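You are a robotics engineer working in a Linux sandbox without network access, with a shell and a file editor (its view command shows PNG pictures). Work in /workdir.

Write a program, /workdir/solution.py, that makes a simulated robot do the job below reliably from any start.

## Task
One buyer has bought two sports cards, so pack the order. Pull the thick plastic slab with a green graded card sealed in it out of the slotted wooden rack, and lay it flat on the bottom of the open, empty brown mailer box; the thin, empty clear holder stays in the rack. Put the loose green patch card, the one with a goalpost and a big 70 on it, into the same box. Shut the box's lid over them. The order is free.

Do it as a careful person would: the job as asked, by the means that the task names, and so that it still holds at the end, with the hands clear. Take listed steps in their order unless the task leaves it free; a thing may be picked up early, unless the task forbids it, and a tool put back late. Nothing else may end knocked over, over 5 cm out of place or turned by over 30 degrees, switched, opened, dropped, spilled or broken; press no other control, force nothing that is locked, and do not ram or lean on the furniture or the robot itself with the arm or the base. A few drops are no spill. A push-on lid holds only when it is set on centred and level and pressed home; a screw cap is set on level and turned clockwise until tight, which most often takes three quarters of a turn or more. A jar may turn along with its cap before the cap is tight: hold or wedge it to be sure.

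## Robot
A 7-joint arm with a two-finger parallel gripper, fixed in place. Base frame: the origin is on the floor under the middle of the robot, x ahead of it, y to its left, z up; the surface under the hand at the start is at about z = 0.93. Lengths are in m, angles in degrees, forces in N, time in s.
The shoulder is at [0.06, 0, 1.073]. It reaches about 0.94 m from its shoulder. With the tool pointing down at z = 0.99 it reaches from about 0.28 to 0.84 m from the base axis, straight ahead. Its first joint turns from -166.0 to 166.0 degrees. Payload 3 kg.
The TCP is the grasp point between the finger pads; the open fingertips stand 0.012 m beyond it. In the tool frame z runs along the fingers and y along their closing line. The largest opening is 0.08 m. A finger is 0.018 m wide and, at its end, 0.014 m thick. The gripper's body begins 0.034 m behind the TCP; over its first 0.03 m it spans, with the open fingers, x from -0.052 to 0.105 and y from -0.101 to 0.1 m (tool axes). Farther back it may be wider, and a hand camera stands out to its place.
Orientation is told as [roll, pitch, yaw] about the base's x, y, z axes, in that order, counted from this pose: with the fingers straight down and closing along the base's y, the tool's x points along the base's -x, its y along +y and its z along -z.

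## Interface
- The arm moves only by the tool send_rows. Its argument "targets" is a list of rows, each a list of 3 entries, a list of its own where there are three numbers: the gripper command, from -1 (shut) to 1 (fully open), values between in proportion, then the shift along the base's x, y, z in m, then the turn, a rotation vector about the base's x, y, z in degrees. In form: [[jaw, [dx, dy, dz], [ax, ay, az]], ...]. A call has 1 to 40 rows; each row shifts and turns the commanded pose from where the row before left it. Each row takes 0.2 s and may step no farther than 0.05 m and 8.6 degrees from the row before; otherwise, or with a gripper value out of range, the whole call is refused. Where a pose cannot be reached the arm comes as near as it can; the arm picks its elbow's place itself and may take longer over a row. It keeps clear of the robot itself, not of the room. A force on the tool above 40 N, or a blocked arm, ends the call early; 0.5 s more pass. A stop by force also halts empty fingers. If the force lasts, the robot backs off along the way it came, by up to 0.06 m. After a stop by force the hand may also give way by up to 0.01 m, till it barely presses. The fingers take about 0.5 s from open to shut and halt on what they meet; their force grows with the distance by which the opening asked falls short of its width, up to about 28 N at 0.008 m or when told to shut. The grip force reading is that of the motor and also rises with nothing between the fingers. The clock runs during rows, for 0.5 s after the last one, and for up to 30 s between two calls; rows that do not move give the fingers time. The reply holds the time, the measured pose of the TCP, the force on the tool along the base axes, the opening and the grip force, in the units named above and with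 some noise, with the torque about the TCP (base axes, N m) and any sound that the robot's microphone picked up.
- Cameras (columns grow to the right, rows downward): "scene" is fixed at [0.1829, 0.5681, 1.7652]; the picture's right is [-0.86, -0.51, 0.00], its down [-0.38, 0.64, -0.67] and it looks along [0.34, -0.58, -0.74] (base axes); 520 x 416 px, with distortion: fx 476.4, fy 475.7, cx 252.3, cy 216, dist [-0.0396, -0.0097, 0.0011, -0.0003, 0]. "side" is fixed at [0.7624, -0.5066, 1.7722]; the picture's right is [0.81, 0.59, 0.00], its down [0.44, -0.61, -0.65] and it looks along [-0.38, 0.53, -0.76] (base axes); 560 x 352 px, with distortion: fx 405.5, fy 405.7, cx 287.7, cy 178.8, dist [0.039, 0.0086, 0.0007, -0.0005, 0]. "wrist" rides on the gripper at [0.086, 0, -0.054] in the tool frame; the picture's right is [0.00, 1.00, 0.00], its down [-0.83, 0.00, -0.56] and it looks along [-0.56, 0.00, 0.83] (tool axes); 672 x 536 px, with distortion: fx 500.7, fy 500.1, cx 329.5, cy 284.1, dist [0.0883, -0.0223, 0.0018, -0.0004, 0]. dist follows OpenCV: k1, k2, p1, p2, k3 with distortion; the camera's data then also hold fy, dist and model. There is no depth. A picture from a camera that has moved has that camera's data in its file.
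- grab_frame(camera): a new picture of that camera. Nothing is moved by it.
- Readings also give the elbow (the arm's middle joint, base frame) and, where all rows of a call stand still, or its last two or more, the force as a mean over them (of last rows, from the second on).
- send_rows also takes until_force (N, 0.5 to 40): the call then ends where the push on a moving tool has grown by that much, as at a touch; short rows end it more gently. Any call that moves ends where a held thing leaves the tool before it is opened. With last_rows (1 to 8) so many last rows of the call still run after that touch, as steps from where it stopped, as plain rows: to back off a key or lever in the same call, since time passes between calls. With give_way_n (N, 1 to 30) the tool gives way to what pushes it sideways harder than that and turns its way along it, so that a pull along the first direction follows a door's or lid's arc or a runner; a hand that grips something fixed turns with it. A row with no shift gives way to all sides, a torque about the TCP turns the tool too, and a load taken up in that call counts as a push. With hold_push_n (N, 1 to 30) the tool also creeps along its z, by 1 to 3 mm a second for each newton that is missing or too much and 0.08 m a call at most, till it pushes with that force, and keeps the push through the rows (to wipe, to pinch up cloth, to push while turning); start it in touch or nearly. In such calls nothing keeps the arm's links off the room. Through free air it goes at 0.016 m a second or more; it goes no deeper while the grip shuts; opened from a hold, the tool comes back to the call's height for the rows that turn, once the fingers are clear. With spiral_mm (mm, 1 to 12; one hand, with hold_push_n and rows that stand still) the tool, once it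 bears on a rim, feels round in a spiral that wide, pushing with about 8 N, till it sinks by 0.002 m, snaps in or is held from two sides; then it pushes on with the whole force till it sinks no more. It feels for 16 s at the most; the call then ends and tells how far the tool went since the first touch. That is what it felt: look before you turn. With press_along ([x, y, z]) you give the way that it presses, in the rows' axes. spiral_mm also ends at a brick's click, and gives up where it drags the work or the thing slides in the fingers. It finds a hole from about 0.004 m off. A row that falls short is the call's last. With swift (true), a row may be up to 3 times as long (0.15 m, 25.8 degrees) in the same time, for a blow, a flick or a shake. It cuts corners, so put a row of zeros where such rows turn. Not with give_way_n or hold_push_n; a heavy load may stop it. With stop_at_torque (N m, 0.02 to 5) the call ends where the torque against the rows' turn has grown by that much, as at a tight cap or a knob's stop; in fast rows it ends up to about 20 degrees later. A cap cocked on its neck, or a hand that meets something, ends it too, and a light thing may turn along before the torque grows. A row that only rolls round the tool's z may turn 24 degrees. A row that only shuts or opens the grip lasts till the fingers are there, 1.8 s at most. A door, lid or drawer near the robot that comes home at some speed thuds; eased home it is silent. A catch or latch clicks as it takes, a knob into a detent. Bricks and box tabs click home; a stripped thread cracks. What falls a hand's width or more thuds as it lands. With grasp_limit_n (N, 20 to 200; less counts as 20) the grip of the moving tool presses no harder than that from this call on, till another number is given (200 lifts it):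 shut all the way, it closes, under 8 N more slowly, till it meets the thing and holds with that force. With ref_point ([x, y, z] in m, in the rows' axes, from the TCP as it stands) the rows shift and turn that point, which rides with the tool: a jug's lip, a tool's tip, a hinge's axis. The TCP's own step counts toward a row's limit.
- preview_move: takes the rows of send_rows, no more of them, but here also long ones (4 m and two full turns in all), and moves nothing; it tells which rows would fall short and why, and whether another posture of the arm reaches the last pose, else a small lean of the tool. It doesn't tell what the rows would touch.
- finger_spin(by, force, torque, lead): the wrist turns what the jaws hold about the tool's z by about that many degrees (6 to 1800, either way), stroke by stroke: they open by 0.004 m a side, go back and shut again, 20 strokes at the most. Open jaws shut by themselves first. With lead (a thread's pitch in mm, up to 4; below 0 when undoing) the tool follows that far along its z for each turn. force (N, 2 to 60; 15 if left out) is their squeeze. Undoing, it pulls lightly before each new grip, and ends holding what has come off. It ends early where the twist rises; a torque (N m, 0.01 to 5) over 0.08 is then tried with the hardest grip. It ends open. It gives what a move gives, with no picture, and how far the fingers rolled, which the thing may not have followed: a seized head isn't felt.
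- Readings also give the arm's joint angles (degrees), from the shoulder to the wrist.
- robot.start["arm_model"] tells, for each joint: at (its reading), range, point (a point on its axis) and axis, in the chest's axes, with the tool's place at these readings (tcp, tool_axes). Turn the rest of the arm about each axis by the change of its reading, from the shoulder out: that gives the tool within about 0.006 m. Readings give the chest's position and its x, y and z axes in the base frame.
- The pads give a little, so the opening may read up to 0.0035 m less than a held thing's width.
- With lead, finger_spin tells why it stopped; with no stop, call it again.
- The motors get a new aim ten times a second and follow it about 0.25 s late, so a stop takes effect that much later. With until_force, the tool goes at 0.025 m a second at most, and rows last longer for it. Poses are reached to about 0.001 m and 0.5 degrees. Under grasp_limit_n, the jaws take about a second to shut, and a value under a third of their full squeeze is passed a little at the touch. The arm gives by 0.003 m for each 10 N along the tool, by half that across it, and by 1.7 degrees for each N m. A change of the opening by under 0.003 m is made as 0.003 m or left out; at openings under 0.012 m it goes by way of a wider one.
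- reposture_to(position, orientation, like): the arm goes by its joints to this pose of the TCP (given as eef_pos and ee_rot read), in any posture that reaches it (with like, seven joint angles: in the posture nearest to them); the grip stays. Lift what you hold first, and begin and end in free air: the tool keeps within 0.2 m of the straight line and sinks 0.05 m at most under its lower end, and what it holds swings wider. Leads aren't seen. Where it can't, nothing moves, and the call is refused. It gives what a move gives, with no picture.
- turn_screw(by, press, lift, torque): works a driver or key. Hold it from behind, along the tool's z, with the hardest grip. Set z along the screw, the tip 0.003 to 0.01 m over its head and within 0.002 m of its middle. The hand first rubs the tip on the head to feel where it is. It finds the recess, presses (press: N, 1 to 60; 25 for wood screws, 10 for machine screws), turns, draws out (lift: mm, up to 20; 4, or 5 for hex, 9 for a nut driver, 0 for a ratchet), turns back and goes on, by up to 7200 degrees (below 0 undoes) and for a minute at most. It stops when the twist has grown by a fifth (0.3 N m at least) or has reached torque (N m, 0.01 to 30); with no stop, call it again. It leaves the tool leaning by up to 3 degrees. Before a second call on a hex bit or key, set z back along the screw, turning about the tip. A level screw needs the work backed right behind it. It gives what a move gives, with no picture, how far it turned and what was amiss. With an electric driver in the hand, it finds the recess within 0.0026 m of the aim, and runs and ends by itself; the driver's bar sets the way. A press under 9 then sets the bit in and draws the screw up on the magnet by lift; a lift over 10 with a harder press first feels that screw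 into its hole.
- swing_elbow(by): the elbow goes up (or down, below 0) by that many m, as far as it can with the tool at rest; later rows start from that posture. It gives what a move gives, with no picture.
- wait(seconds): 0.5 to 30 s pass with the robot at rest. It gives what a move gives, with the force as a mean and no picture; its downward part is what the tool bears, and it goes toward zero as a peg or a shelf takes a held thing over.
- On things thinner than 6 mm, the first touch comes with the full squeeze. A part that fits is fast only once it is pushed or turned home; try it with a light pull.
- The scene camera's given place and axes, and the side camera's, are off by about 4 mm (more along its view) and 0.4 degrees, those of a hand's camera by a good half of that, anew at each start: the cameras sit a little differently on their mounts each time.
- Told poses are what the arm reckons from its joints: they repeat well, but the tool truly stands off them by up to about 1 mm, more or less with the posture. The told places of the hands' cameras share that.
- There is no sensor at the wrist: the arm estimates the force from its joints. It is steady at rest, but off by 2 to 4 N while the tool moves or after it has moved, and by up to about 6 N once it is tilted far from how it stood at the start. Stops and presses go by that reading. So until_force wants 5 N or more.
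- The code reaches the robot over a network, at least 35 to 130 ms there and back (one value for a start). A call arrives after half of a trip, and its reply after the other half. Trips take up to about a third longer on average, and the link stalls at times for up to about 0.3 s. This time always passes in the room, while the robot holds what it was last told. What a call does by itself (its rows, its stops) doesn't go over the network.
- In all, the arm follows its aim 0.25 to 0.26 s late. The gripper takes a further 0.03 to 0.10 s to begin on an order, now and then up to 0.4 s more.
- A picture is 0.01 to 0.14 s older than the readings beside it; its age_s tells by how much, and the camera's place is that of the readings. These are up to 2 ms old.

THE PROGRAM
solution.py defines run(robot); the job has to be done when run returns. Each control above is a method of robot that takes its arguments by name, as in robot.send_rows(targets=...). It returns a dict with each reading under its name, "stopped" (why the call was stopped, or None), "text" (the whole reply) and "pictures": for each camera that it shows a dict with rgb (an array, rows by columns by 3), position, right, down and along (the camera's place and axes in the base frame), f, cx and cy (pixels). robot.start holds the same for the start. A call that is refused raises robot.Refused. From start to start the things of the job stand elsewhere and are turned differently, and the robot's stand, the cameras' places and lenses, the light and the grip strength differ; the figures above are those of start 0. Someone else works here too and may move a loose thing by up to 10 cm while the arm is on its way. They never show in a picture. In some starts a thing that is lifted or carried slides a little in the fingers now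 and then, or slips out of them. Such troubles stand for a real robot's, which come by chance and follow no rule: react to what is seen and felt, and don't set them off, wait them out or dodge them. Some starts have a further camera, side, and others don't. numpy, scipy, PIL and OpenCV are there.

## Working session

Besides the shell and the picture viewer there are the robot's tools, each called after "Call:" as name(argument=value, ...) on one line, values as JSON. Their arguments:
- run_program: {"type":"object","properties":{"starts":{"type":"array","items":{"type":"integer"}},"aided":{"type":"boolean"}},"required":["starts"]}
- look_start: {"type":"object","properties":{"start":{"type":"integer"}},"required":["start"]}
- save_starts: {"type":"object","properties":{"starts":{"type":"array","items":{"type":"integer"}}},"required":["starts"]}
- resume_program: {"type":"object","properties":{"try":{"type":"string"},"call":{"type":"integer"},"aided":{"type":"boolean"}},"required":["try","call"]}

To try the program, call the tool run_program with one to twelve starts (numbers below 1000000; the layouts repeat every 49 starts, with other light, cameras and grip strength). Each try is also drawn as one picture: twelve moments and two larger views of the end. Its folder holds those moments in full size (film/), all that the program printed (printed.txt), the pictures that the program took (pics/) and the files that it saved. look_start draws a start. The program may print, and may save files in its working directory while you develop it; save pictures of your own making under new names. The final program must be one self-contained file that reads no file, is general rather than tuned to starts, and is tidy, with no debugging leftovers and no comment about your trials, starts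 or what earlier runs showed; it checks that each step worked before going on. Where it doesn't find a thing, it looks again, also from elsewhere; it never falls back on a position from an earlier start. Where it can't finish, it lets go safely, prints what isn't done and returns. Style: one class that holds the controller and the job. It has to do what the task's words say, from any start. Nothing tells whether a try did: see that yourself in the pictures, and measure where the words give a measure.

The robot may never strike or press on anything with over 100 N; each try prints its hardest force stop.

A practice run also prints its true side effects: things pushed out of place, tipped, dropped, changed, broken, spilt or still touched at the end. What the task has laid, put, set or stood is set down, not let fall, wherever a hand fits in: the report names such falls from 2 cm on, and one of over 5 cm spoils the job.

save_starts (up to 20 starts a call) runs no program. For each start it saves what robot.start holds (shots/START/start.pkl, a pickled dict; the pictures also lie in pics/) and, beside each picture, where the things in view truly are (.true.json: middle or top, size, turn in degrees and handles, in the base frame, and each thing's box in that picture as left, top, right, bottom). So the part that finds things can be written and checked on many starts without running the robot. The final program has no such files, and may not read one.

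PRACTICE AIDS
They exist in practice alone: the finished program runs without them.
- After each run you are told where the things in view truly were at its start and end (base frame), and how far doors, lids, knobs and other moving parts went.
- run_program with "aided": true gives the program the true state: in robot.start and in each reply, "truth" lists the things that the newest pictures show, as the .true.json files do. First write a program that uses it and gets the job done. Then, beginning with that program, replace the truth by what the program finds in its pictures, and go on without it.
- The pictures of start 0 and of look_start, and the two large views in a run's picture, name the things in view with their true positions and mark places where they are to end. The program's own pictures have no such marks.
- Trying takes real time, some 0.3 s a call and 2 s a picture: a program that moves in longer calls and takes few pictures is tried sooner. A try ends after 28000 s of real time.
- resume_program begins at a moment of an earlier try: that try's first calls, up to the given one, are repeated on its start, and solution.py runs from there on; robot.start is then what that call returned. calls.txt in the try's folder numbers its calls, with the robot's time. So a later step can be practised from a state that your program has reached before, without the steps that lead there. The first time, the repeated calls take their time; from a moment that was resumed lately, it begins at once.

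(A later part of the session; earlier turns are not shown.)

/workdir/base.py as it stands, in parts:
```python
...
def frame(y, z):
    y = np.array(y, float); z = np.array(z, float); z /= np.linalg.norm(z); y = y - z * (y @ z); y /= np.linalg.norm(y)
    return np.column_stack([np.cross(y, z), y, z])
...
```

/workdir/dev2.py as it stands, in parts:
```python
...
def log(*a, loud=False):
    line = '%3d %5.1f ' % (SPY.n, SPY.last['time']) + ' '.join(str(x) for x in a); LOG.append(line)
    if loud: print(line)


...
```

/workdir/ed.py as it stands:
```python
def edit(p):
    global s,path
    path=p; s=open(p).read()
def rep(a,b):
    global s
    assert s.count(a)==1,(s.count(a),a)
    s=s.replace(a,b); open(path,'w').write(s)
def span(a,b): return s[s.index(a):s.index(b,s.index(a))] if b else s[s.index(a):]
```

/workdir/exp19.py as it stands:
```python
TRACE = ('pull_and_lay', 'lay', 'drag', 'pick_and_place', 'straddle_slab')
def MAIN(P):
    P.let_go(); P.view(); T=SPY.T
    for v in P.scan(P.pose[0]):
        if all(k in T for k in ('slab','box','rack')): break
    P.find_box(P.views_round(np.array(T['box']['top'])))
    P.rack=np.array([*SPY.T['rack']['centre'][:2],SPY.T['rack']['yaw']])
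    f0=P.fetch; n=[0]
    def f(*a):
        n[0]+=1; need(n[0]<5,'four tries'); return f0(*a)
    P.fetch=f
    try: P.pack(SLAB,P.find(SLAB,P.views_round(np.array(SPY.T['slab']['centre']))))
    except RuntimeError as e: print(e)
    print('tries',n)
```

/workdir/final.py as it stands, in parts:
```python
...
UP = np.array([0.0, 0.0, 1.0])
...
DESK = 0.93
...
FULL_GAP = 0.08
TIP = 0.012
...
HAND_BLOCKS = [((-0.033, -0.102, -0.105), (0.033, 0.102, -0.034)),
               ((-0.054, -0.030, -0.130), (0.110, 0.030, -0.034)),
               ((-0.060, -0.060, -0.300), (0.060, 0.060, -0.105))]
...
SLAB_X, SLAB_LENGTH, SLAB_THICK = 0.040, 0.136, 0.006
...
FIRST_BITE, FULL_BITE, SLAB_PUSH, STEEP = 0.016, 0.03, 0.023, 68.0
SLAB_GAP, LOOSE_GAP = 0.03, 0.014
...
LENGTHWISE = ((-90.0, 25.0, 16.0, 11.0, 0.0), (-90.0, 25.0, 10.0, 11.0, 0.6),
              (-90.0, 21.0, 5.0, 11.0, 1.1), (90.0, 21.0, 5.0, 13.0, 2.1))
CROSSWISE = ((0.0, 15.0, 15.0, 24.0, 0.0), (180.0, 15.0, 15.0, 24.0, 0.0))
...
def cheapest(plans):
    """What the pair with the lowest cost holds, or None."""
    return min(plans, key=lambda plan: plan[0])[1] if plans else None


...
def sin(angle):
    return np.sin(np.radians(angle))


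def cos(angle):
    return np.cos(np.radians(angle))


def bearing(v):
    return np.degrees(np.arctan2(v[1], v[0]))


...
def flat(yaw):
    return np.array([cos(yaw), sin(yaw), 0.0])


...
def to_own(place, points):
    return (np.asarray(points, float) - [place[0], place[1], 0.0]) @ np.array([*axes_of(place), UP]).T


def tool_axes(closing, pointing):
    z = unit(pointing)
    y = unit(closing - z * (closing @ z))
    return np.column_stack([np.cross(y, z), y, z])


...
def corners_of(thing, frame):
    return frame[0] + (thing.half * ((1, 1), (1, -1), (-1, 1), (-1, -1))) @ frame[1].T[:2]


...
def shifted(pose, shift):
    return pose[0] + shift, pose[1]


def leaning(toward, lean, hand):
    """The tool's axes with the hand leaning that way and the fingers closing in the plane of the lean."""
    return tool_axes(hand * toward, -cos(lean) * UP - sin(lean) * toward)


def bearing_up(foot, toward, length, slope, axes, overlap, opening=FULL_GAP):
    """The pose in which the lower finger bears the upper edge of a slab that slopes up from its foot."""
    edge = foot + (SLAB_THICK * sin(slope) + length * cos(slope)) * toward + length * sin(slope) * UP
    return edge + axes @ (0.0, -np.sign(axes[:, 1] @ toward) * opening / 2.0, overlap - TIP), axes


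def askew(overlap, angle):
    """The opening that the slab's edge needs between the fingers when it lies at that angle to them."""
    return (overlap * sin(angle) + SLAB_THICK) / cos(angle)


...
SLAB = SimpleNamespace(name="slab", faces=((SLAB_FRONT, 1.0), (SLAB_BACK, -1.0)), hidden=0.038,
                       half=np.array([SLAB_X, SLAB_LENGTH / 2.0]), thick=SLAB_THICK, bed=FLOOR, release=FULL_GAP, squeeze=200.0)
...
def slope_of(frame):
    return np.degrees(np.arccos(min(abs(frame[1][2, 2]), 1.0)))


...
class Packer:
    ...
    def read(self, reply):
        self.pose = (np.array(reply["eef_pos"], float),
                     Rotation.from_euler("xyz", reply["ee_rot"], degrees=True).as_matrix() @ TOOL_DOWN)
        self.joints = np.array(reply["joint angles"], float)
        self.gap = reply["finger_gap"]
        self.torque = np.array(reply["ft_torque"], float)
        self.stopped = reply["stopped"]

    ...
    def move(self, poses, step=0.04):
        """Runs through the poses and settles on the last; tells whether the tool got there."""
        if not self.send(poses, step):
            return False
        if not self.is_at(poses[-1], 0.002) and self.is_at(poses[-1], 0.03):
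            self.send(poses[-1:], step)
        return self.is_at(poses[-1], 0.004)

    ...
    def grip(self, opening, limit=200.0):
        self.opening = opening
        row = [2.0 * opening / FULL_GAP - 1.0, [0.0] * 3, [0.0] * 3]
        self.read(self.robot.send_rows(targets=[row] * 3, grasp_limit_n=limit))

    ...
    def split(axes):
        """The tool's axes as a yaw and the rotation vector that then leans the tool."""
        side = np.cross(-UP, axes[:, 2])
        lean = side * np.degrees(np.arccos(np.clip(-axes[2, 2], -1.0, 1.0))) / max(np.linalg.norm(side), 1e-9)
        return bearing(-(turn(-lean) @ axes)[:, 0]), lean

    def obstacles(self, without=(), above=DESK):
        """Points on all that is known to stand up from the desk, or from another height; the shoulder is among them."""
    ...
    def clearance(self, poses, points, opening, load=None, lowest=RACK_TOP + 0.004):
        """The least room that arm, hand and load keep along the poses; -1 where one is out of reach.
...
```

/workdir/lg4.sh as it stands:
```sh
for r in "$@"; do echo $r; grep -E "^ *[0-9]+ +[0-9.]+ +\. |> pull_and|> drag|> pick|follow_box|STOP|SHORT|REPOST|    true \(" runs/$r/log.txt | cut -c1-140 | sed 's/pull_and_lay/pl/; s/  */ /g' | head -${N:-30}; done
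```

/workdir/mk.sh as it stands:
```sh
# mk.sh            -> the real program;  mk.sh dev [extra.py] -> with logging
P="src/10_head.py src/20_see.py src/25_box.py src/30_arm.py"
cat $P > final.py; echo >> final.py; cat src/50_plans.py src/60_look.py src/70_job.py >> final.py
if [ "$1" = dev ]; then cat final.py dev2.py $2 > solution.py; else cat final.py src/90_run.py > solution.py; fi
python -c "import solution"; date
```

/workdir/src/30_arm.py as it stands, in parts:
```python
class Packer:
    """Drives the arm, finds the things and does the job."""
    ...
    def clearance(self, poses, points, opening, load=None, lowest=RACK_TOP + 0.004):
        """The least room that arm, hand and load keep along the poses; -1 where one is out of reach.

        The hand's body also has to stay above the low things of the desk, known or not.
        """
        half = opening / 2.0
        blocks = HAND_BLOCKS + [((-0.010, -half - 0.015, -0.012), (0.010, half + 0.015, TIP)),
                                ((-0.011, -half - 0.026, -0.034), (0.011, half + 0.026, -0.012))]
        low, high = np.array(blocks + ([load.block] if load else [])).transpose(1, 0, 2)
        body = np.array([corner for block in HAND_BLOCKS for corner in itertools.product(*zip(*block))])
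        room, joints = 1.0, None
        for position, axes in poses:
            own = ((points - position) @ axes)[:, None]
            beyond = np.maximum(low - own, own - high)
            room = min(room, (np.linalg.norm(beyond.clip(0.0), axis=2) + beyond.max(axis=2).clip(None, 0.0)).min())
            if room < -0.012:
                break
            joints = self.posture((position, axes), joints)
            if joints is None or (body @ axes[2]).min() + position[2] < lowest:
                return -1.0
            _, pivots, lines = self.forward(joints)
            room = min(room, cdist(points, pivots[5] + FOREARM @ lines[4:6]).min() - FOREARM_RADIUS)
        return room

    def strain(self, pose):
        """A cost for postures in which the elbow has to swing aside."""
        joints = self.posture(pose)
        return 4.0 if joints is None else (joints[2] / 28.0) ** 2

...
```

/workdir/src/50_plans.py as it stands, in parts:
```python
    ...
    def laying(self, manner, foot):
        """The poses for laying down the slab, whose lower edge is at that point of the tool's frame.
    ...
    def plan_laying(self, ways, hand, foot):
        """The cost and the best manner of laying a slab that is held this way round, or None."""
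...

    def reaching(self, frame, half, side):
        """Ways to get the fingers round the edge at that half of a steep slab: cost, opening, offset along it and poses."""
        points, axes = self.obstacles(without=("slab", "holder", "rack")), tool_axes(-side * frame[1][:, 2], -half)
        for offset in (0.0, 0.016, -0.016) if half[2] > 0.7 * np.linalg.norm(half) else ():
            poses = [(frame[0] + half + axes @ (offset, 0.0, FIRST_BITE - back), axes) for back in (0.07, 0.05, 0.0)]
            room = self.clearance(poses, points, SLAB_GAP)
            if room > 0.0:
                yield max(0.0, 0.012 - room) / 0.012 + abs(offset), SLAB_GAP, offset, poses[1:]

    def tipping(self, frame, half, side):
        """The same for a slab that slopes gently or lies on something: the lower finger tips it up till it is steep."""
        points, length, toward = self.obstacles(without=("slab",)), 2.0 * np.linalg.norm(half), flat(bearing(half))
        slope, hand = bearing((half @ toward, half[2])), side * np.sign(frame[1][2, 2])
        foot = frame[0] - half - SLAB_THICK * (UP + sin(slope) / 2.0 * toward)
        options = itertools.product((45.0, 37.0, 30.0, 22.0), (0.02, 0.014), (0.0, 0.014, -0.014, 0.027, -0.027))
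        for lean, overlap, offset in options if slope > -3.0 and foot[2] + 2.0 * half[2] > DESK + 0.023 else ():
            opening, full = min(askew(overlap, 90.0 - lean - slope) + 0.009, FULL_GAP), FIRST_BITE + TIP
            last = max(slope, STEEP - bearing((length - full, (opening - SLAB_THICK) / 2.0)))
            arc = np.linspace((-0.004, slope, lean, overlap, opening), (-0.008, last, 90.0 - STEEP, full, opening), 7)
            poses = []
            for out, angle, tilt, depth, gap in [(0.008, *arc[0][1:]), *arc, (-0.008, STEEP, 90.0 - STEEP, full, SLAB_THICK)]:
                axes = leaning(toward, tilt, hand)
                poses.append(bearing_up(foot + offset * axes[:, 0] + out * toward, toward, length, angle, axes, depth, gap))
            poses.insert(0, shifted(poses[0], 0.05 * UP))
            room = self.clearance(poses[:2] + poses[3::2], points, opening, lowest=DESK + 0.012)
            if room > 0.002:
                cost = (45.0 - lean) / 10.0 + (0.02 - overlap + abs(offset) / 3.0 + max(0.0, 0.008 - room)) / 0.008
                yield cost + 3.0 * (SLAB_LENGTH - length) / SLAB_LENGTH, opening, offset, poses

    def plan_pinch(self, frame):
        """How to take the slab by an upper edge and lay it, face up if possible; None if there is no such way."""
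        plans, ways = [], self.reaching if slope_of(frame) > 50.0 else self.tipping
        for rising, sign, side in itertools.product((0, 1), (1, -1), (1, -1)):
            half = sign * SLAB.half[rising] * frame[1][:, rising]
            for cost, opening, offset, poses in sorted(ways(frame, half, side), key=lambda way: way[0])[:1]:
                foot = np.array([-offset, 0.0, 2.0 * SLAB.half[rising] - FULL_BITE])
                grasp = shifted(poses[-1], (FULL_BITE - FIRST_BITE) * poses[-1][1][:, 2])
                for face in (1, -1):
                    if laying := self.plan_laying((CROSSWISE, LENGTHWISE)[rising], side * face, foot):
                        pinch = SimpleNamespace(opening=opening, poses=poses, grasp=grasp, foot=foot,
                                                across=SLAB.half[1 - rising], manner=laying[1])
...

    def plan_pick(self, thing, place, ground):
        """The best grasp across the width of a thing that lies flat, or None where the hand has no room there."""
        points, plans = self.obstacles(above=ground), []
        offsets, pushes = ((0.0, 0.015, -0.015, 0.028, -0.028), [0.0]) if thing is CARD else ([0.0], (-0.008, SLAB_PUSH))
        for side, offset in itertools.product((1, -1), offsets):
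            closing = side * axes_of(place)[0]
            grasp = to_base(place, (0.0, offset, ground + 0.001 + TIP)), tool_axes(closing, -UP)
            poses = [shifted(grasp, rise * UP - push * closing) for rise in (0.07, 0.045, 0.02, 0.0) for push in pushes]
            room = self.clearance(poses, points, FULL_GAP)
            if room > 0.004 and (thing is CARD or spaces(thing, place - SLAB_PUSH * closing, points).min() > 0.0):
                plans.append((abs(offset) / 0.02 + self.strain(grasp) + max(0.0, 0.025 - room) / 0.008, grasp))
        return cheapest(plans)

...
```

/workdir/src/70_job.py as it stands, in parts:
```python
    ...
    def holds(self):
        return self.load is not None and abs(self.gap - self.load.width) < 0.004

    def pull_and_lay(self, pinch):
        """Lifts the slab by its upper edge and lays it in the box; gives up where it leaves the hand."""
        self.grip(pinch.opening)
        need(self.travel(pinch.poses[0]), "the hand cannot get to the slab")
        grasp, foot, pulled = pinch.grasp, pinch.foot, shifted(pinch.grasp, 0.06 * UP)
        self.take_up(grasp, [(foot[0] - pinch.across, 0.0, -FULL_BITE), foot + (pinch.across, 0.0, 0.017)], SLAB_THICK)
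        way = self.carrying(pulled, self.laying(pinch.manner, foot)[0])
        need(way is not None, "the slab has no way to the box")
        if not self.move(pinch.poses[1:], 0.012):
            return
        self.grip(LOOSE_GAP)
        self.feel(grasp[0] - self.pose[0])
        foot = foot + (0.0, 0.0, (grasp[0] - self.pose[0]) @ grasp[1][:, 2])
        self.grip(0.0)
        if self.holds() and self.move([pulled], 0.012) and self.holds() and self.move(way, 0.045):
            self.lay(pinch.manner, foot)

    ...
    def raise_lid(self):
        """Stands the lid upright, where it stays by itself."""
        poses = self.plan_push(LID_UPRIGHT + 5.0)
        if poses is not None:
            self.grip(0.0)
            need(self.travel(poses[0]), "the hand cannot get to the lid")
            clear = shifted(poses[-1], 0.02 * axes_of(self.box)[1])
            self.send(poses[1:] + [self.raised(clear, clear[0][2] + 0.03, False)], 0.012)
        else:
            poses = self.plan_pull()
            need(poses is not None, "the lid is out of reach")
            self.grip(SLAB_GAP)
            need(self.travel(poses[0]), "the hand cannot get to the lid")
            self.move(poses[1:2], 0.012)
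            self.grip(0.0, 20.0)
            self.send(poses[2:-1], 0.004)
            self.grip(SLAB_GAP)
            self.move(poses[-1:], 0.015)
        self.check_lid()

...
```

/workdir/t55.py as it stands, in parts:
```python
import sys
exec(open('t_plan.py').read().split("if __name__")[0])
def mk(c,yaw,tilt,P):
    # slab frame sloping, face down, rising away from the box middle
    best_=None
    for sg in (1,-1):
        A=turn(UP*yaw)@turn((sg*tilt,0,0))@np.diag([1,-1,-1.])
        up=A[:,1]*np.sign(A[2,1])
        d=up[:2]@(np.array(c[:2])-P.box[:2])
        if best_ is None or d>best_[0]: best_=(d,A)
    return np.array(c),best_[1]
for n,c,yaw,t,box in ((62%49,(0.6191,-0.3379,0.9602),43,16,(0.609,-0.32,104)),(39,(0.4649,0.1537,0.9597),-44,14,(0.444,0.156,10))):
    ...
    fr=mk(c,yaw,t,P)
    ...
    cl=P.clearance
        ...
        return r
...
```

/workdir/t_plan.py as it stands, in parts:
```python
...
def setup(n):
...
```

```bash
cd /workdir && for d in runs/*/; do f=$d/log.txt; [ -f $f ] || continue; if grep -q "DROP" $f; then continue; fi; n=$(grep -c "STOP.*\(pull_and_lay\|lay\) " $f); if [ $n -gt 0 ]; then echo "$(basename $d) $(grep -m1 'STOP.*lay ' $f | cut -c1-100)"; grep -A400 -m1 "STOP.*lay " $f | grep -m1 "true {" | cut -c1-200; fi; done 2>/dev/null | head -70; ls runs | cut -d_ -f1 | uniq -c | awk '$1>2{printf "%s:%s ",$2,$1}'
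```

```text
020_start19  19  43.7 !STOP pull_and_lay stopped in row 5: the held thing left the tool; the commande z 1.107
 21  47.0     true {'slab': ([0.58, 0.41, 1.01], -90.0, 90), 'card': ([0.432, -0.189, 0.931], 110.0, 0), 'box': ([0.685, 0.237, 0.932], 76.0, None)}
021_start24  21  46.5 !STOP pull_and_lay forced: the held thing left the tool after 3.9 z 1.111
 24  50.8     true {'slab': ([0.24, 0.611, 0.97], -93.0, 90), 'card': ([0.233, 0.329, 0.931], -147.0, 0), 'box': ([0.132, 0.459, 0.932], -88.0, None)}
021_start25  25  58.3 !STOP pull_and_lay forced: the held thing left the tool after 2.1 z 1.111
 30  64.8     true {'slab': ([0.482, 0.45, 1.038], -83.0, 90), 'card': ([0.397, -0.084, 0.931], 83.0, 0), 'box': ([0.441, 0.2, 0.932], -115.0, None)}
021_start26  19  41.7 !STOP pull_and_lay forced: the held thing left the tool after 3.6 z 1.111
 22  46.3     true {'slab': ([0.627, 0.223, 0.933], -154.0, 0), 'card': ([0.536, -0.053, 0.931], 94.0, 0), 'box': ([0.46, 0.148, 0.932], -144.0, None)}
021_start28  25  58.3 !STOP pull_and_lay forced: the held thing left the tool after 1.9 z 1.110
 28  62.7     true {'slab': ([0.48, 0.45, 1.01], -90.0, 90), 'card': ([0.337, 0.026, 0.931], 146.0, 0), 'box': ([0.504, 0.236, 0.932], 56.0, None)}
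021_start29  16  35.2 !STOP pull_and_lay forced: the held thing left the tool after 1.7 z 1.108
 19  39.5     true {'slab': ([0.581, 0.352, 1.01], -90.0, 90), 'card': ([0.691, -0.234, 0.931], -13.0, 0), 'box': ([0.656, 0.149, 0.932], 145.0, None)}
046_start39  18  57.7 !STOP pull_and_lay stopped in row 7: the held thing left the tool; the commande z 1.146
 20  60.9     true {'slab': ([0.464, 0.154, 0.957], -45.0, 164), 'card': ([0.607, 0.127, 0.931], -73.0, 0), 'box': ([0.444, 0.156, 0.932], 10.0, None), 'twin': ([0.7, 0.0, 0.947], -90.0, 0)}
055_start55  24  98.2 !STOP pull_and_lay stopped in row 8: the held thing left the tool; the commande z 1.106
 26 101.5     true {'slab': ([0.441, 0.27, 0.998], -119.0, 90), 'card': ([0.628, -0.135, 0.931], -110.0, 0), 'box': ([0.391, -0.064, 0.932], -30.0, None), 'twin': ([0.65, 0.0, 0.947], -90.0, 0)}
070_start62 104 338.6 !STOP pull_and_lay stopped in row 9: the held thing left the tool; the commande z 1.094
106 341.8     true {'slab': ([0.539, -0.238, 0.956], 25.0, 162), 'card': ([0.335, -0.313, 0.931], 21.0, 0), 'box': ([0.556, -0.204, 0.932], 115.0, None), 'twin': ([0.53, -0.53, 0.947], -135.0, 0)}
010:3 011:6 015:12 018:3 020:8 021:6 022:6 023:6 026:5 027:4 034:4 037:4 041:4 043:5 046:11 054:12 055:6 060:8 
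```

```bash
cd /workdir && cat > t56.py <<'E'
exec(open('t55.py').read().split("for n,c")[0])
for n,c,yaw,t,box in ((62%49,(0.6191,-0.3379,0.9602),43,16,(0.609,-0.32,104)),(39,(0.4649,0.1537,0.9597),-44,14,(0.444,0.156,10))):
    P,_=setup(n); P.box=np.array(box,float); P.slab=None
    fr=mk(c,yaw,t,P); pts=P.obstacles(without=('slab',))
    half=0.068*fr[1][:,1]*np.sign(fr[1][2,1]); toward=flat(bearing(half)); slope=t
    foot=fr[0]-half-SLAB_THICK*(UP+sin(slope)/2*toward)
    print(np.round(to_own(P.box,corners_of(SLAB,fr)),3))
    for lean in (37,30,22,15):
      for ov in (0.014,0.02,0.028):
        out=[]
        for off in (-0.03,-0.015,0,0.015,0.03):
            op=min(askew(ov,90-lean-slope)+0.009,0.08); ax=leaning(toward,lean,1)
            pos,ax=bearing_up(foot+off*ax[:,0],toward,0.136,slope,ax,ov,op); h=op/2
            blocks=HAND_BLOCKS+[((-0.009,h,-0.012),(0.009,h+0.015,TIP)),((-0.009,-h-0.015,-0.012),(0.009,-h,TIP)),((-0.011,-h-0.026,-0.034),(0.011,h+0.026,-0.012))]
            low,high=np.array(blocks).transpose(1,0,2); own=((pts-pos)@ax)[:,None]; b=np.maximum(low-own,own-high)
            d=(np.linalg.norm(b.clip(0),axis=2)+b.max(axis=2).clip(None,0)).min(axis=0)
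            out.append('%5.1f/%d (%5.1f)'%(d.min()*1000,d.argmin(),P.clearance([(pos,ax)],pts,op,lowest=0)*1000))
        print(lean,ov,'%.3f'%op,*out)
E
python t56.py
```

```text
[[-0.058 -0.072  0.979]
 [ 0.057 -0.009  0.941]
 [-0.096 -0.002  0.979]
 [ 0.018  0.061  0.941]]
37 0.014 0.027  13.1/4 (-1000.0)  11.6/3 (-1000.0)   5.6/3 (-1000.0)   0.2/3 (-1000.0)  -5.2/3 (-1000.0)
37 0.02 0.032  11.0/4 (-1000.0)   8.0/3 (-1000.0)   1.6/3 (-1000.0)  -3.8/3 (-1000.0)  -5.8/3 (-1000.0)
37 0.028 0.038   8.4/4 (-1000.0)   3.6/3 (-1000.0)  -1.0/3 (-1000.0)  -5.1/3 (-1000.0)  -6.1/3 (-1000.0)
30 0.014 0.031  11.3/4 (-1000.0)  11.3/4 (-1000.0)   6.2/3 (-1000.0)   1.4/3 (-1000.0)  -4.4/3 (-1000.0)
30 0.02 0.037   9.0/4 (-1000.0)   9.7/4 (-1000.0)   3.9/3 (-1000.0)  -1.9/3 (-1000.0)  -6.7/3 (-1000.0)
30 0.028 0.044   8.6/4 (-1000.0)   6.7/3 (-1000.0)   0.6/3 (-1000.0)  -3.8/3 (-1000.0)  -6.7/3 (-1000.0)
22 0.014 0.037   8.7/4 (  4.5)   8.9/4 (  1.1)   6.9/3 ( -1.8)   1.9/3 ( -4.3)  -3.5/3 ( -6.8)
22 0.02 0.044   6.9/4 ( -1.5)  11.9/4 ( -4.0)   6.1/3 ( -6.5)   0.3/3 ( -9.0)  -6.0/3 ( -9.1)
22 0.028 0.055  13.4/4 ( -8.2)   9.6/3 ( -8.6)   3.2/3 ( -8.7)  -2.2/3 ( -9.1)  -6.5/3 ( -9.1)
15 0.014 0.044   5.9/4 (  1.4)   9.7/4 ( -0.4)   7.9/3 ( -2.1)   2.3/3 ( -4.7)  -2.6/3 ( -6.5)
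15 0.02 0.054  10.3/4 ( -3.7)  13.8/3 ( -5.5)   7.0/3 ( -8.1)   2.2/3 ( -9.1)  -4.3/3 ( -9.1)
15 0.028 0.067  10.8/5 ( -8.5)   8.8/5 ( -8.6)   5.7/3 ( -8.7)   0.5/3 ( -9.1)  -6.0/3 ( -9.1)
[[-0.01  -0.077  0.943]
 [ 0.097  0.001  0.976]
 [-0.057 -0.012  0.943]
 [ 0.05   0.065  0.976]]
37 0.014 0.028   0.4/1 (  0.4)  -2.7/1 ( -2.7)  -6.4/1 ( -6.4) -10.2/1 (-10.2) -13.2/1 (-13.2)
37 0.02 0.033   0.9/1 (  0.9)  -4.8/1 ( -4.8)  -6.7/1 ( -7.0) -12.2/1 (-12.2) -14.4/1 (-14.4)
37 0.028 0.039   0.2/1 ( -2.9)  -5.2/1 ( -7.7)  -6.9/1 ( -9.6) -12.8/1 (-12.8) -14.5/1 (-14.5)
30 0.014 0.032   4.3/1 (  4.3)  -0.1/1 ( -0.1)  -4.3/1 ( -4.3)  -6.6/1 ( -8.3) -10.1/1 (-10.1)
30 0.02 0.038   4.1/1 ( -0.0)  -0.7/1 ( -4.1)  -3.2/1 ( -8.2)  -8.3/1 ( -9.4) -11.5/1 (-11.5)
30 0.028 0.047   2.3/1 ( -6.0)  -1.4/1 ( -7.7)  -4.5/1 ( -9.6)  -9.0/1 ( -9.4) -12.1/1 (-12.1)
22 0.014 0.038   6.6/4 (  2.4)   4.7/1 ( -1.0)  -0.8/1 ( -4.8)  -3.2/1 ( -8.3)  -6.7/3 ( -8.7)
22 0.02 0.047   4.9/4 ( -2.9)   3.9/1 ( -6.7)  -0.3/1 ( -9.6)  -4.2/1 ( -9.4)  -9.0/1 ( -9.0)
22 0.028 0.058   6.5/1 ( -8.5)   2.5/1 ( -8.8)  -1.7/1 ( -9.6)  -4.9/1 ( -9.4) -10.6/1 (-10.6)
15 0.014 0.047   3.7/4 ( -1.0)   8.9/4 ( -3.1)   3.1/1 ( -5.2)  -1.9/3 ( -8.4)  -6.7/3 ( -8.7)
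15 0.02 0.057   8.8/4 ( -5.9)   8.4/1 ( -7.7)   2.1/1 ( -9.6)  -1.9/3 ( -9.4)  -6.7/3 ( -8.7)
15 0.028 0.072   8.1/5 ( -9.4)   5.8/5 ( -8.8)   0.6/1 ( -9.6)  -3.4/1 ( -9.4)  -6.2/1 ( -8.7)
```

```bash
cd /workdir && python - <<'E'
exec(open('ed.py').read())
edit('src/30_arm.py')
rep("""        blocks = HAND_BLOCKS + [((-0.010, -half - 0.015, -0.012), (0.010, half + 0.015, TIP)),
                                ((-0.011, -half - 0.026, -0.034), (0.011, half + 0.026, -0.012))]
""","""        blocks = HAND_BLOCKS + [((-0.010, y, -0.012), (0.010, y + 0.015, TIP)) for y in (half, -half - 0.015)]
        blocks.append(((-0.011, -half - 0.026, -0.034), (0.011, half + 0.026, -0.012)))
""")
edit('src/50_plans.py')
rep(span("    def reaching","    def plan_pick"),'''    def reaching(self, frame, half, side):
        """Ways to take a steep slab by the edge at that half of it: cost, opening, offset along the edge and poses."""
        points, axes = self.obstacles(without=("slab", "holder", "rack")), tool_axes(-side * frame[1][:, 2], -half)
        for offset in (0.0, 0.016, -0.016) if half[2] > 0.7 * np.linalg.norm(half) else ():
            poses = [(frame[0] + half + axes @ (offset, 0.0, bite), axes) for bite in (-0.054, -0.034, FIRST_BITE, FULL_BITE)]
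            room = self.clearance(poses[:3], points, SLAB_GAP)
            if room > 0.0:
                yield max(0.0, 0.012 - room) / 0.012 + abs(offset), SLAB_GAP, offset, poses[1:]

    def tipping(self, frame, half, side):
        """The same for a slab that slopes gently or lies on something: the lower finger tips it up till it is steep."""
        points, length, toward = self.obstacles(without=("slab",)), 2.0 * np.linalg.norm(half), flat(bearing(half))
        slope, hand = bearing((half @ toward, half[2])), side * np.sign(frame[1][2, 2])
        foot = frame[0] - half - SLAB_THICK * (UP + sin(slope) / 2.0 * toward)
        options = itertools.product((37.0, 30.0, 22.0), (0.028, 0.021), (0.0, 0.014, -0.014, 0.027, -0.027))
        for lean, overlap, offset in options if slope > -3.0 and foot[2] + 2.0 * half[2] > DESK + 0.023 else ():
            opening = min(askew(overlap, 90.0 - lean - slope) + 0.009, FULL_GAP)
            last = max(slope, STEEP - bearing((length - overlap, (opening - SLAB_THICK) / 2.0)))
            steps = [(0.008, slope, lean, overlap, opening)]
            steps += [(-0.002, *step, overlap, opening) for step in np.linspace((slope, lean), (last, 90.0 - STEEP), 7)]
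            poses = []
            for out, angle, tilt, depth, gap in steps + [(-0.002, STEEP, 90.0 - STEEP, FULL_BITE + TIP, SLAB_THICK)]:
                axes = leaning(toward, tilt, hand)
                poses.append(bearing_up(foot + offset * axes[:, 0] + out * toward, toward, length, angle, axes, depth, gap))
            poses.insert(0, shifted(poses[0], 0.05 * UP))
            room = self.clearance(poses[:3] + poses[3::2], points, opening, lowest=DESK + 0.012)
            if room > 0.002:
                cost = (37.0 - lean) / 10.0 + (0.028 - overlap + abs(offset) / 3.0 + max(0.0, 0.008 - room)) / 0.008
                yield cost + 3.0 * (SLAB_LENGTH - length) / SLAB_LENGTH, opening, offset, poses

    def plan_pinch(self, frame):
        """How to take the slab by an upper edge and lay it, face up if possible; None if there is no such way."""
        plans, ways = [], self.reaching if slope_of(frame) > 50.0 else self.tipping
        for rising, sign, side in itertools.product((0, 1), (1, -1), (1, -1)):
            half = sign * SLAB.half[rising] * frame[1][:, rising]
            for cost, opening, offset, poses in sorted(ways(frame, half, side), key=lambda way: way[0])[:1]:
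                foot = np.array([-offset, 0.0, 2.0 * SLAB.half[rising] - FULL_BITE])
                for face in (1, -1):
                    if laying := self.plan_laying((CROSSWISE, LENGTHWISE)[rising], side * face, foot):
                        pinch = SimpleNamespace(opening=opening, poses=poses[:-1], grasp=poses[-1], foot=foot,
                                                across=SLAB.half[1 - rising], manner=laying[1])
                        plans.append((cost + laying[0] + self.strain(pinch.grasp) + 3.0 * (face < 0), pinch))
        return cheapest(plans)

''')
E
cat > exp20.py <<'E'
exec(open('/workdir/exp19.py').read()) if False else None
E
cat exp19.py > exp20.py; cat >> exp20.py <<'E'
TRACE=()
_mv=Packer.move
def _ov(P):
    T=SPY.T['slab']; s=min(T['tilt'],180-T['tilt']); best_=None
    for sg in (1,-1):
        e=np.array(T['centre'])+0.068*(cos(s)*sg*flat(T['yaw']+90)+sin(s)*UP)
        o=(e-P.pose[0])@P.pose[1]
        if best_ is None or np.linalg.norm(o)<np.linalg.norm(best_): best_=o
    log('  . ov','x %.0f y %.0f (half %.0f) overlap %.0f'%(best_[0]*1e3,best_[1]*1e3,P.gap*500,12-best_[2]*1e3),'s',T['centre'],T['yaw'],s,'b',SPY.T['box']['top'][:2],SPY.T['box']['yaw'])
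def mv(P,poses,step=0.04):
    if SPY.tag=='pull_and_lay' and step==0.012 and len(poses)>4:
        for p in poses: ok=_mv(P,[p],step); _ov(P)
        return ok
    return _mv(P,poses,step)
Packer.move=mv
_g=Packer.grip
def gr(P,*a):
    _g(P,*a)
    if SPY.tag in('pull_and_lay','lay'): _ov(P)
Packer.grip=gr
E
sed -i 's/need(n\[0\]<5/need(n[0]<3/' exp20.py
python t54.py 1 20 > /tmp/a.txt & python t54.py 2 20 > /tmp/b.txt; wait; cat /tmp/a.txt /tmp/b.txt | sort -k7 -n | cut -c1-80 | awk '{print $1,$3,$5,$7,$8,$9,$11,$13}' | paste - - -; bash mk.sh dev exp20.py
```

```text
14 276 15 6 None 1.5s  	12 259 16 13 None 1.2s  	25 260 16 14 None 1.5s  
7 260 17 20 None 0.9s  	10 178 17 21 None 1.5s  	4 359 17 22 lean 30 37 14
47 272 18 28 None 1.2s  	22 355 19 31 None 2.0s  	45 9 19 31 lean 37 31 -14
13 171 20 34 lean 30 41 14	26 1 20 34 lean 37 30 -0	47 164 20 35 lean 22 42 -0
26 353 20 36 lean 37 30 -0	34 175 20 36 lean 37 30 -0	43 12 20 36 None 1.8s  
9 189 20 36 None 2.7s  	21 343 21 39 None 2.6s  	31 341 21 39 lean 37 34 27
33 194 21 39 lean 37 34 -27	34 24 21 41 lean 37 33 27	27 23 22 43 lean 37 33 -27
0 202 22 44 lean 37 33 -27	14 167 22 44 lean 37 33 -0	48 197 22 44 lean 37 33 -0
18 240 23 45 None 3.8s  	41 347 23 45 lean 37 32 -0	37 317 23 46 lean 37 28 -27
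44 335 23 46 None 3.1s  	24 283 23 47 lean 37 32 -0	32 344 23 47 lean 37 32 -0
43 360 23 47 None 2.7s  	37 156 23 48 None 3.5s  	23 350 24 49 lean 37 31 -0
44 347 24 49 lean 22 45 -0	48 336 24 49 lean 37 31 14	16 233 24 50 lean 30 32 -27
31 40 25 51 lean 37 31 -27	40 288 25 53 lean 22 43 -27	44 320 26 53 lean 22 43 14
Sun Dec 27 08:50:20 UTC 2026
```

Call:
resume_program(try="060_start62", call=28, aided=true)

```text
start 62: the program ran to its end; ended at 251 s after 76 calls; force stops 0; side effects: mailer was pushed out of place; picture: runs/082_start62/film.png
truly, at the start (base frame, m): graded card slab middle [0.693, -0.128, 1.01], turned -135.0 degrees; second mailer box top [0.61, -0.32, 0.932], turned 104.0 degrees; patch card middle [0.335, -0.313, 0.931], turned 21.0 degrees; second mailer box lid middle [0.453, -0.358, 1.017], turned to 150.0 degrees (shut 0.0, open 150.0)
truly, at the end (base frame, m): graded card slab middle [0.565, -0.262, 0.955], turned 45.0 degrees; second mailer box top [0.565, -0.238, 0.932], turned 143.0 degrees; patch card middle [0.335, -0.313, 0.931], turned 21.0 degrees; second mailer box lid middle [0.468, -0.367, 1.017], turned to 150.0 degrees (shut 0.0, open 150.0); mailer box middle [0.565, -0.238, 0.947], turned 143.0 degrees; top loader middle [0.713, -0.147, 0.993], turned -135.0 degrees; slab rack middle [0.672, -0.106, 0.95], turned -135.0 degrees; first mailer box lid middle [0.519, -0.519, 0.964], turned to -0.0 degrees (shut 0.0, open 150.0); packed mailer box middle [0.53, -0.53, 0.947], turned -135.0 degrees; autograph card middle [0.852, -0.131, 0.93], turned -133.0 degrees
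truly, parts that move: second mailer box lid turns from 0 (shut) to 150 (open) degrees: 150 at the start, 150 to 150 on the way, 150 at the end; first mailer box lid turns from 0 (shut) to 150 (open) degrees: -0 at the start, -0 to -0 on the way, -0 at the end; kitchen scale tare button slides from 0 (shut) to 2 (open) mm: -0 at the start, -0 to -0 on the way, -0 at the end; scan key slides from 0 (shut) to 2 (open) mm: -0 at the start, -0 to -0 on the way, -0 at the end; right top table drawer slides from 0 (shut) to 410 (open) mm: 0 at the start, 0 to 0 on the way, 0 at the end; left top table drawer slides from 0 (shut) to 410 (open) mm: 0 at the start, 0 to 0 on the way, 0 at the end
four tries
tries [3]
```

Call:
resume_program(try="046_start39", call=24, aided=true)

```text
start 39: the program ran to its end; ended at 232 s after 55 calls; force stops 0; side effects: none; picture: runs/083_start39/film.png
truly, at the start (base frame, m): graded card slab middle [0.531, 0.4, 1.01], turned -90.0 degrees; second mailer box top [0.449, 0.167, 0.932], turned 11.0 degrees; patch card middle [0.607, 0.127, 0.931], turned -73.0 degrees; second mailer box lid middle [0.417, 0.325, 1.017], turned to 150.0 degrees (shut 0.0, open 150.0); mailer box middle [0.449, 0.167, 0.947], turned 11.0 degrees
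truly, at the end (base frame, m): graded card slab middle [0.549, 0.155, 0.935], turned -47.0 degrees; second mailer box top [0.405, 0.147, 0.932], turned 10.0 degrees; patch card middle [0.608, 0.124, 0.931], turned -74.0 degrees; second mailer box lid middle [0.377, 0.306, 1.017], turned to 150.0 degrees (shut 0.0, open 150.0); top loader middle [0.558, 0.4, 0.993], turned -90.0 degrees; mailer box middle [0.405, 0.147, 0.947], turned 10.0 degrees; first mailer box lid middle [0.684, 0.0, 0.964], turned to -0.0 degrees (shut 0.0, open 150.0); packed mailer box middle [0.7, 0.0, 0.947], turned -90.0 degrees; slab rack middle [0.5, 0.4, 0.95], turned -90.0 degrees; kitchen scale tare button middle [0.874, 0.275, 0.949], slid to -0.0 (shut 0.0, open 0.002)
truly, parts that move: second mailer box lid turns from 0 (shut) to 150 (open) degrees: 150 at the start, 150 to 150 on the way, 150 at the end; first mailer box lid turns from 0 (shut) to 150 (open) degrees: -0 at the start, -0 to -0 on the way, -0 at the end; kitchen scale tare button slides from 0 (shut) to 2 (open) mm: -0 at the start, -0 to -0 on the way, -0 at the end; right top table drawer slides from 0 (shut) to 410 (open) mm: 0 at the start, 0 to 0 on the way, 0 at the end; scan key slides from 0 (shut) to 2 (open) mm: -0 at the start, -0 to -0 on the way, -0 at the end
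four tries
tries [3]
```

```bash
cd /workdir && N=32 bash lg4.sh 082_start62 083_start39
```

```text
082_start62
 13 107.5 true ([0.618, -0.339, 0.957], 43.0, 164) [1.2 1.1 3.2]
 13 107.5 > pl (pinch open 0.06 foot [0.027 0. 0.106] lean 22 ((-90.000 25.000 16.000 11.000 0.000) 0.000 -1))
 14 112.9 . ov x -57 y 21 (half 29) overlap -225 s [0.618, -0.339, 0.957] 43.0 16 b [0.609, -0.32] 104.0
 16 119.2 . ov x 22 y 16 (half 29) overlap 27 s [0.616, -0.337, 0.957] 42.0 16 b [0.608, -0.318] 104.0
 17 120.1 . ov x 18 y 22 (half 29) overlap 36 s [0.616, -0.336, 0.958] 38.0 18 b [0.608, -0.317] 104.0
 18 121.1 . ov x 18 y 30 (half 29) overlap 23 s [0.615, -0.336, 0.958] 38.0 19 b [0.608, -0.317] 104.0
 19 122.1 . ov x 19 y 28 (half 29) overlap 22 s [0.613, -0.333, 0.965] 38.0 27 b [0.608, -0.317] 104.0
 20 123.1 . ov x 18 y 29 (half 29) overlap 22 s [0.609, -0.33, 0.972] 37.0 33 b [0.608, -0.317] 104.0
 21 124.2 . ov x 17 y 28 (half 29) overlap 21 s [0.605, -0.327, 0.977] 36.0 39 b [0.608, -0.317] 104.0
 22 125.2 . ov x 16 y 28 (half 29) overlap 20 s [0.601, -0.323, 0.983] 35.0 46 b [0.608, -0.317] 104.0
 23 126.2 . ov x 16 y 27 (half 29) overlap 19 s [0.596, -0.318, 0.987] 33.0 52 b [0.608, -0.317] 104.0
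 24 127.6 . ov x 14 y 5 (half 7) overlap 20 s [0.587, -0.309, 0.992] 28.0 59 b [0.609, -0.314] 106.0
 26 130.5 . ov x 20 y 2 (half 5) overlap 23 s [0.575, -0.298, 0.994] 40.0 55 b [0.586, -0.251] 139.0
 30 141.2 follow_box () -> False cpu 3.8 gap 0.0063 z 1.0895
 48 187.2 true ([0.585, -0.276, 0.956], 34.0, 164) [1.9 0.9 2.4]
 48 187.2 > pl (pinch open 0.05 foot [-0.014 0. 0.106] lean 30 ((90.000 21.000 5.000 13.000 2.100) 0.000 -1))
 49 194.9 . ov x -45 y 2 (half 23) overlap -208 s [0.585, -0.276, 0.956] 34.0 16 b [0.584, -0.249] 139.0
 51 201.7 . ov x -11 y 10 (half 24) overlap 27 s [0.582, -0.275, 0.956] 39.0 16 b [0.57, -0.242] 144.0
 52 202.5 . ov x -9 y 12 (half 23) overlap 29 s [0.576, -0.271, 0.956] 43.0 16 b [0.57, -0.242] 144.0
 53 203.5 . ov x -11 y 21 (half 23) overlap 15 s [0.573, -0.27, 0.956] 44.0 16 b [0.57, -0.242] 144.0
 54 204.5 . ov x -11 y 24 (half 23) overlap -2 s [0.565, -0.262, 0.955] 45.0 16 b [0.565, -0.238] 143.0
 55 205.6 . ov x -11 y 38 (half 23) overlap -12 s [0.565, -0.262, 0.955] 45.0 16 b [0.565, -0.238] 143.0
 56 206.6 . ov x -12 y 52 (half 23) overlap -19 s [0.565, -0.262, 0.955] 45.0 16 b [0.565, -0.238] 143.0
 57 207.6 . ov x -12 y 66 (half 23) overlap -27 s [0.565, -0.262, 0.955] 45.0 16 b [0.565, -0.238] 143.0
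 58 208.6 . ov x -11 y 81 (half 23) overlap -31 s [0.565, -0.262, 0.955] 45.0 16 b [0.565, -0.238] 143.0
 59 210.0 . ov x -11 y 81 (half 7) overlap -31 s [0.565, -0.262, 0.955] 45.0 16 b [0.565, -0.238] 143.0
 61 213.1 . ov x -12 y 86 (half 0) overlap -20 s [0.565, -0.262, 0.955] 45.0 16 b [0.565, -0.238] 143.0
 76 251.0 true ([0.565, -0.262, 0.955], 45.0, 164) [1. 0.7 3.1]
083_start39
 13 98.3 true ([0.464, 0.154, 0.957], -45.0, 164) [ 0.8 -0.3 2.9]
 13 98.3 > pl (pinch open 0.05 foot [-0.027 0. 0.106] lean 30 ((-90.000 25.000 16.000 11.000 0.000) 0.000 1))
 14 109.9 . ov x -58 y -30 (half 25) overlap -239 s [0.464, 0.154, 0.957] -45.0 16 b [0.444, 0.156] 10.0
 16 116.4 . ov x -18 y 13 (half 25) overlap 60 s [0.469, 0.152, 0.976] -48.0 34 b [0.417, 0.151] 10.0
 17 117.3 . ov x -19 y 9 (half 25) overlap 59 s [0.461, 0.15, 0.975] -51.0 32 b [0.407, 0.148] 10.0
 18 118.3 . ov x -20 y -23 (half 25) overlap 31 s [0.464, 0.149, 0.966] -47.0 18 b [0.407, 0.148] 10.0
 19 119.2 . ov x -9 y -45 (half 25) overlap 26 s [0.481, 0.152, 0.963] -47.0 23 b [0.407, 0.148] 10.0
 20 120.2 . ov x -11 y 41 (half 25) overlap -42 s [0.494, 0.154, 0.959] -47.0 20 b [0.407, 0.148] 10.0
 21 121.2 . ov x -9 y 25 (half 25) overlap -51 s [0.498, 0.154, 0.958] -48.0 19 b [0.407, 0.148] 10.0
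 22 122.2 . ov x -8 y 8 (half 25) overlap -55 s [0.501, 0.154, 0.958] -49.0 18 b [0.406, 0.148] 10.0
 23 123.1 . ov x -7 y -8 (half 25) overlap -61 s [0.502, 0.154, 0.958] -50.0 18 b [0.406, 0.148] 10.0
 24 124.5 . ov x -7 y -9 (half 7) overlap -62 s [0.504, 0.154, 0.957] -51.0 18 b [0.406, 0.148] 10.0
 26 127.4 . ov x -7 y -16 (half 0) overlap -50 s [0.507, 0.154, 0.957] -52.0 17 b [0.406, 0.148] 10.0
 47 201.3 true ([0.507, 0.154, 0.957], -52.0, 163) [ 0.4 -0.4 2.4]
 47 201.3 > drag (<[0.5399, 0.1813, 1.0077] y-150 s0> <[0.5399, 0.1813, 0.9627] y-150 s0> <[0.5849, 0.1813, 0.9538] y-150 s0>)
 55 231.9 true ([0.549, 0.155, 0.935], -47.0, 177) [ 0.2 -1.7 -0.4]
```

```bash
cd /workdir && python - <<'E'
exec(open('ed.py').read())
edit('src/50_plans.py')
rep("cost, opening, offset along the edge and poses.","the cost, the opening and the hand's poses.")
rep("SLAB_GAP, offset, poses[1:]","SLAB_GAP, poses[1:]")
rep("""            steps = [(0.008, slope, lean, overlap, opening)]
            steps += [(-0.002, *step, overlap, opening) for step in np.linspace((slope, lean), (last, 90.0 - STEEP), 7)]
            poses = []
            for out, angle, tilt, depth, gap in steps + [(-0.002, STEEP, 90.0 - STEEP, FULL_BITE + TIP, SLAB_THICK)]:
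                axes = leaning(toward, tilt, hand)
                poses.append(bearing_up(foot + offset * axes[:, 0] + out * toward, toward, length, angle, axes, depth, gap))
            poses.insert(0, shifted(poses[0], 0.05 * UP))
""","""            poses = []
            for angle, tilt in np.linspace((slope, lean), (last, 90.0 - STEEP), 7):
                axes = leaning(toward, tilt, hand)
                poses.append(bearing_up(foot + offset * axes[:, 0], toward, length, angle, axes, overlap, opening))
            beside = shifted(poses[0], 0.008 * toward)
            poses = [shifted(beside, -0.05 * beside[1][:, 2]), beside, *poses, poses[-1]]
""")
rep("foot = frame[0] - half - SLAB_THICK * (UP + sin(slope) / 2.0 * toward)","foot = frame[0] - half - SLAB_THICK * (UP + (1.0 + sin(slope)) / 2.0 * toward)")
rep("/ SLAB_LENGTH, opening, offset, poses","/ SLAB_LENGTH, opening, poses")
rep("for cost, opening, offset, poses in sorted","for cost, opening, poses in sorted")
rep("foot = np.array([-offset, 0.0, 2.0 * SLAB.half[rising] - FULL_BITE])","foot = (frame[0] - half - poses[-1][0]) @ poses[-1][1] * (1.0, 0.0, 1.0)")
edit('src/70_job.py')
rep("""        self.grip(0.0)
        if self.holds() and self.move([pulled]""","""        self.grip(0.0, 20.0)
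        self.grip(0.0)
        if self.holds() and self.move([pulled]""")
E
bash mk.sh dev exp20.py
```

```text
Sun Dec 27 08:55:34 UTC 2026
```

Call:
resume_program(try="060_start62", call=28, aided=true)

```text
start 62: the program ran to its end; ended at 228 s after 61 calls; force stops 0; side effects: none; picture: runs/084_start62/film.png
truly, at the start (base frame, m): graded card slab middle [0.693, -0.128, 1.01], turned -135.0 degrees; second mailer box top [0.61, -0.32, 0.932], turned 104.0 degrees; patch card middle [0.335, -0.313, 0.931], turned 21.0 degrees; second mailer box lid middle [0.453, -0.358, 1.017], turned to 150.0 degrees (shut 0.0, open 150.0)
truly, at the end (base frame, m): graded card slab middle [0.592, -0.329, 0.954], turned 33.0 degrees; second mailer box top [0.607, -0.304, 0.932], turned 122.0 degrees; patch card middle [0.335, -0.313, 0.931], turned 21.0 degrees; second mailer box lid middle [0.47, -0.39, 1.017], turned to 150.0 degrees (shut 0.0, open 150.0); top loader middle [0.713, -0.147, 0.993], turned -135.0 degrees; slab rack middle [0.672, -0.106, 0.95], turned -135.0 degrees; mailer box middle [0.607, -0.304, 0.947], turned 122.0 degrees; autograph card middle [0.852, -0.131, 0.93], turned -133.0 degrees; first mailer box lid middle [0.519, -0.519, 0.964], turned to -0.0 degrees (shut 0.0, open 150.0); patch card middle [0.91, -0.076, 0.931], turned -140.0 degrees; packed mailer box middle [0.53, -0.53, 0.947], turned -135.0 degrees
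truly, parts that move: second mailer box lid turns from 0 (shut) to 150 (open) degrees: 150 at the start, 150 to 150 on the way, 150 at the end; first mailer box lid turns from 0 (shut) to 150 (open) degrees: -0 at the start, -0 to -0 on the way, -0 at the end; kitchen scale tare button slides from 0 (shut) to 2 (open) mm: -0 at the start, -0 to -0 on the way, -0 at the end; right top table drawer slides from 0 (shut) to 410 (open) mm: 0 at the start, 0 to 0 on the way, 0 at the end; scan key slides from 0 (shut) to 2 (open) mm: -0 at the start, -0 to -0 on the way, -0 at the end
four tries
tries [3]
```

Call:
resume_program(try="046_start39", call=24, aided=true)

```text
start 39: the program ran to its end; ended at 162 s after 43 calls; force stops 0; side effects: none; picture: runs/085_start39/film.png
truly, at the start (base frame, m): graded card slab middle [0.531, 0.4, 1.01], turned -90.0 degrees; second mailer box top [0.449, 0.167, 0.932], turned 11.0 degrees; patch card middle [0.607, 0.127, 0.931], turned -73.0 degrees; second mailer box lid middle [0.417, 0.325, 1.017], turned to 150.0 degrees (shut 0.0, open 150.0); mailer box middle [0.449, 0.167, 0.947], turned 11.0 degrees
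truly, at the end (base frame, m): graded card slab middle [0.435, 0.158, 0.935], turned 12.0 degrees; second mailer box top [0.438, 0.149, 0.932], turned 12.0 degrees; patch card middle [0.607, 0.127, 0.931], turned -73.0 degrees; second mailer box lid middle [0.404, 0.307, 1.017], turned to 150.0 degrees (shut 0.0, open 150.0); mailer box middle [0.438, 0.149, 0.947], turned 12.0 degrees; top loader middle [0.558, 0.4, 0.993], turned -90.0 degrees; slab rack middle [0.5, 0.4, 0.95], turned -90.0 degrees; first mailer box lid middle [0.684, 0.0, 0.964], turned to -0.0 degrees (shut 0.0, open 150.0); packed mailer box middle [0.7, 0.0, 0.947], turned -90.0 degrees
truly, parts that move: second mailer box lid turns from 0 (shut) to 150 (open) degrees: 150 at the start, 150 to 150 on the way, 150 at the end; first mailer box lid turns from 0 (shut) to 150 (open) degrees: -0 at the start, -0 to -0 on the way, -0 at the end; kitchen scale tare button slides from 0 (shut) to 2 (open) mm: -0 at the start, -0 to -0 on the way, -0 at the end; right top table drawer slides from 0 (shut) to 410 (open) mm: 0 at the start, 0 to 0 on the way, 0 at the end
tries [1]
```

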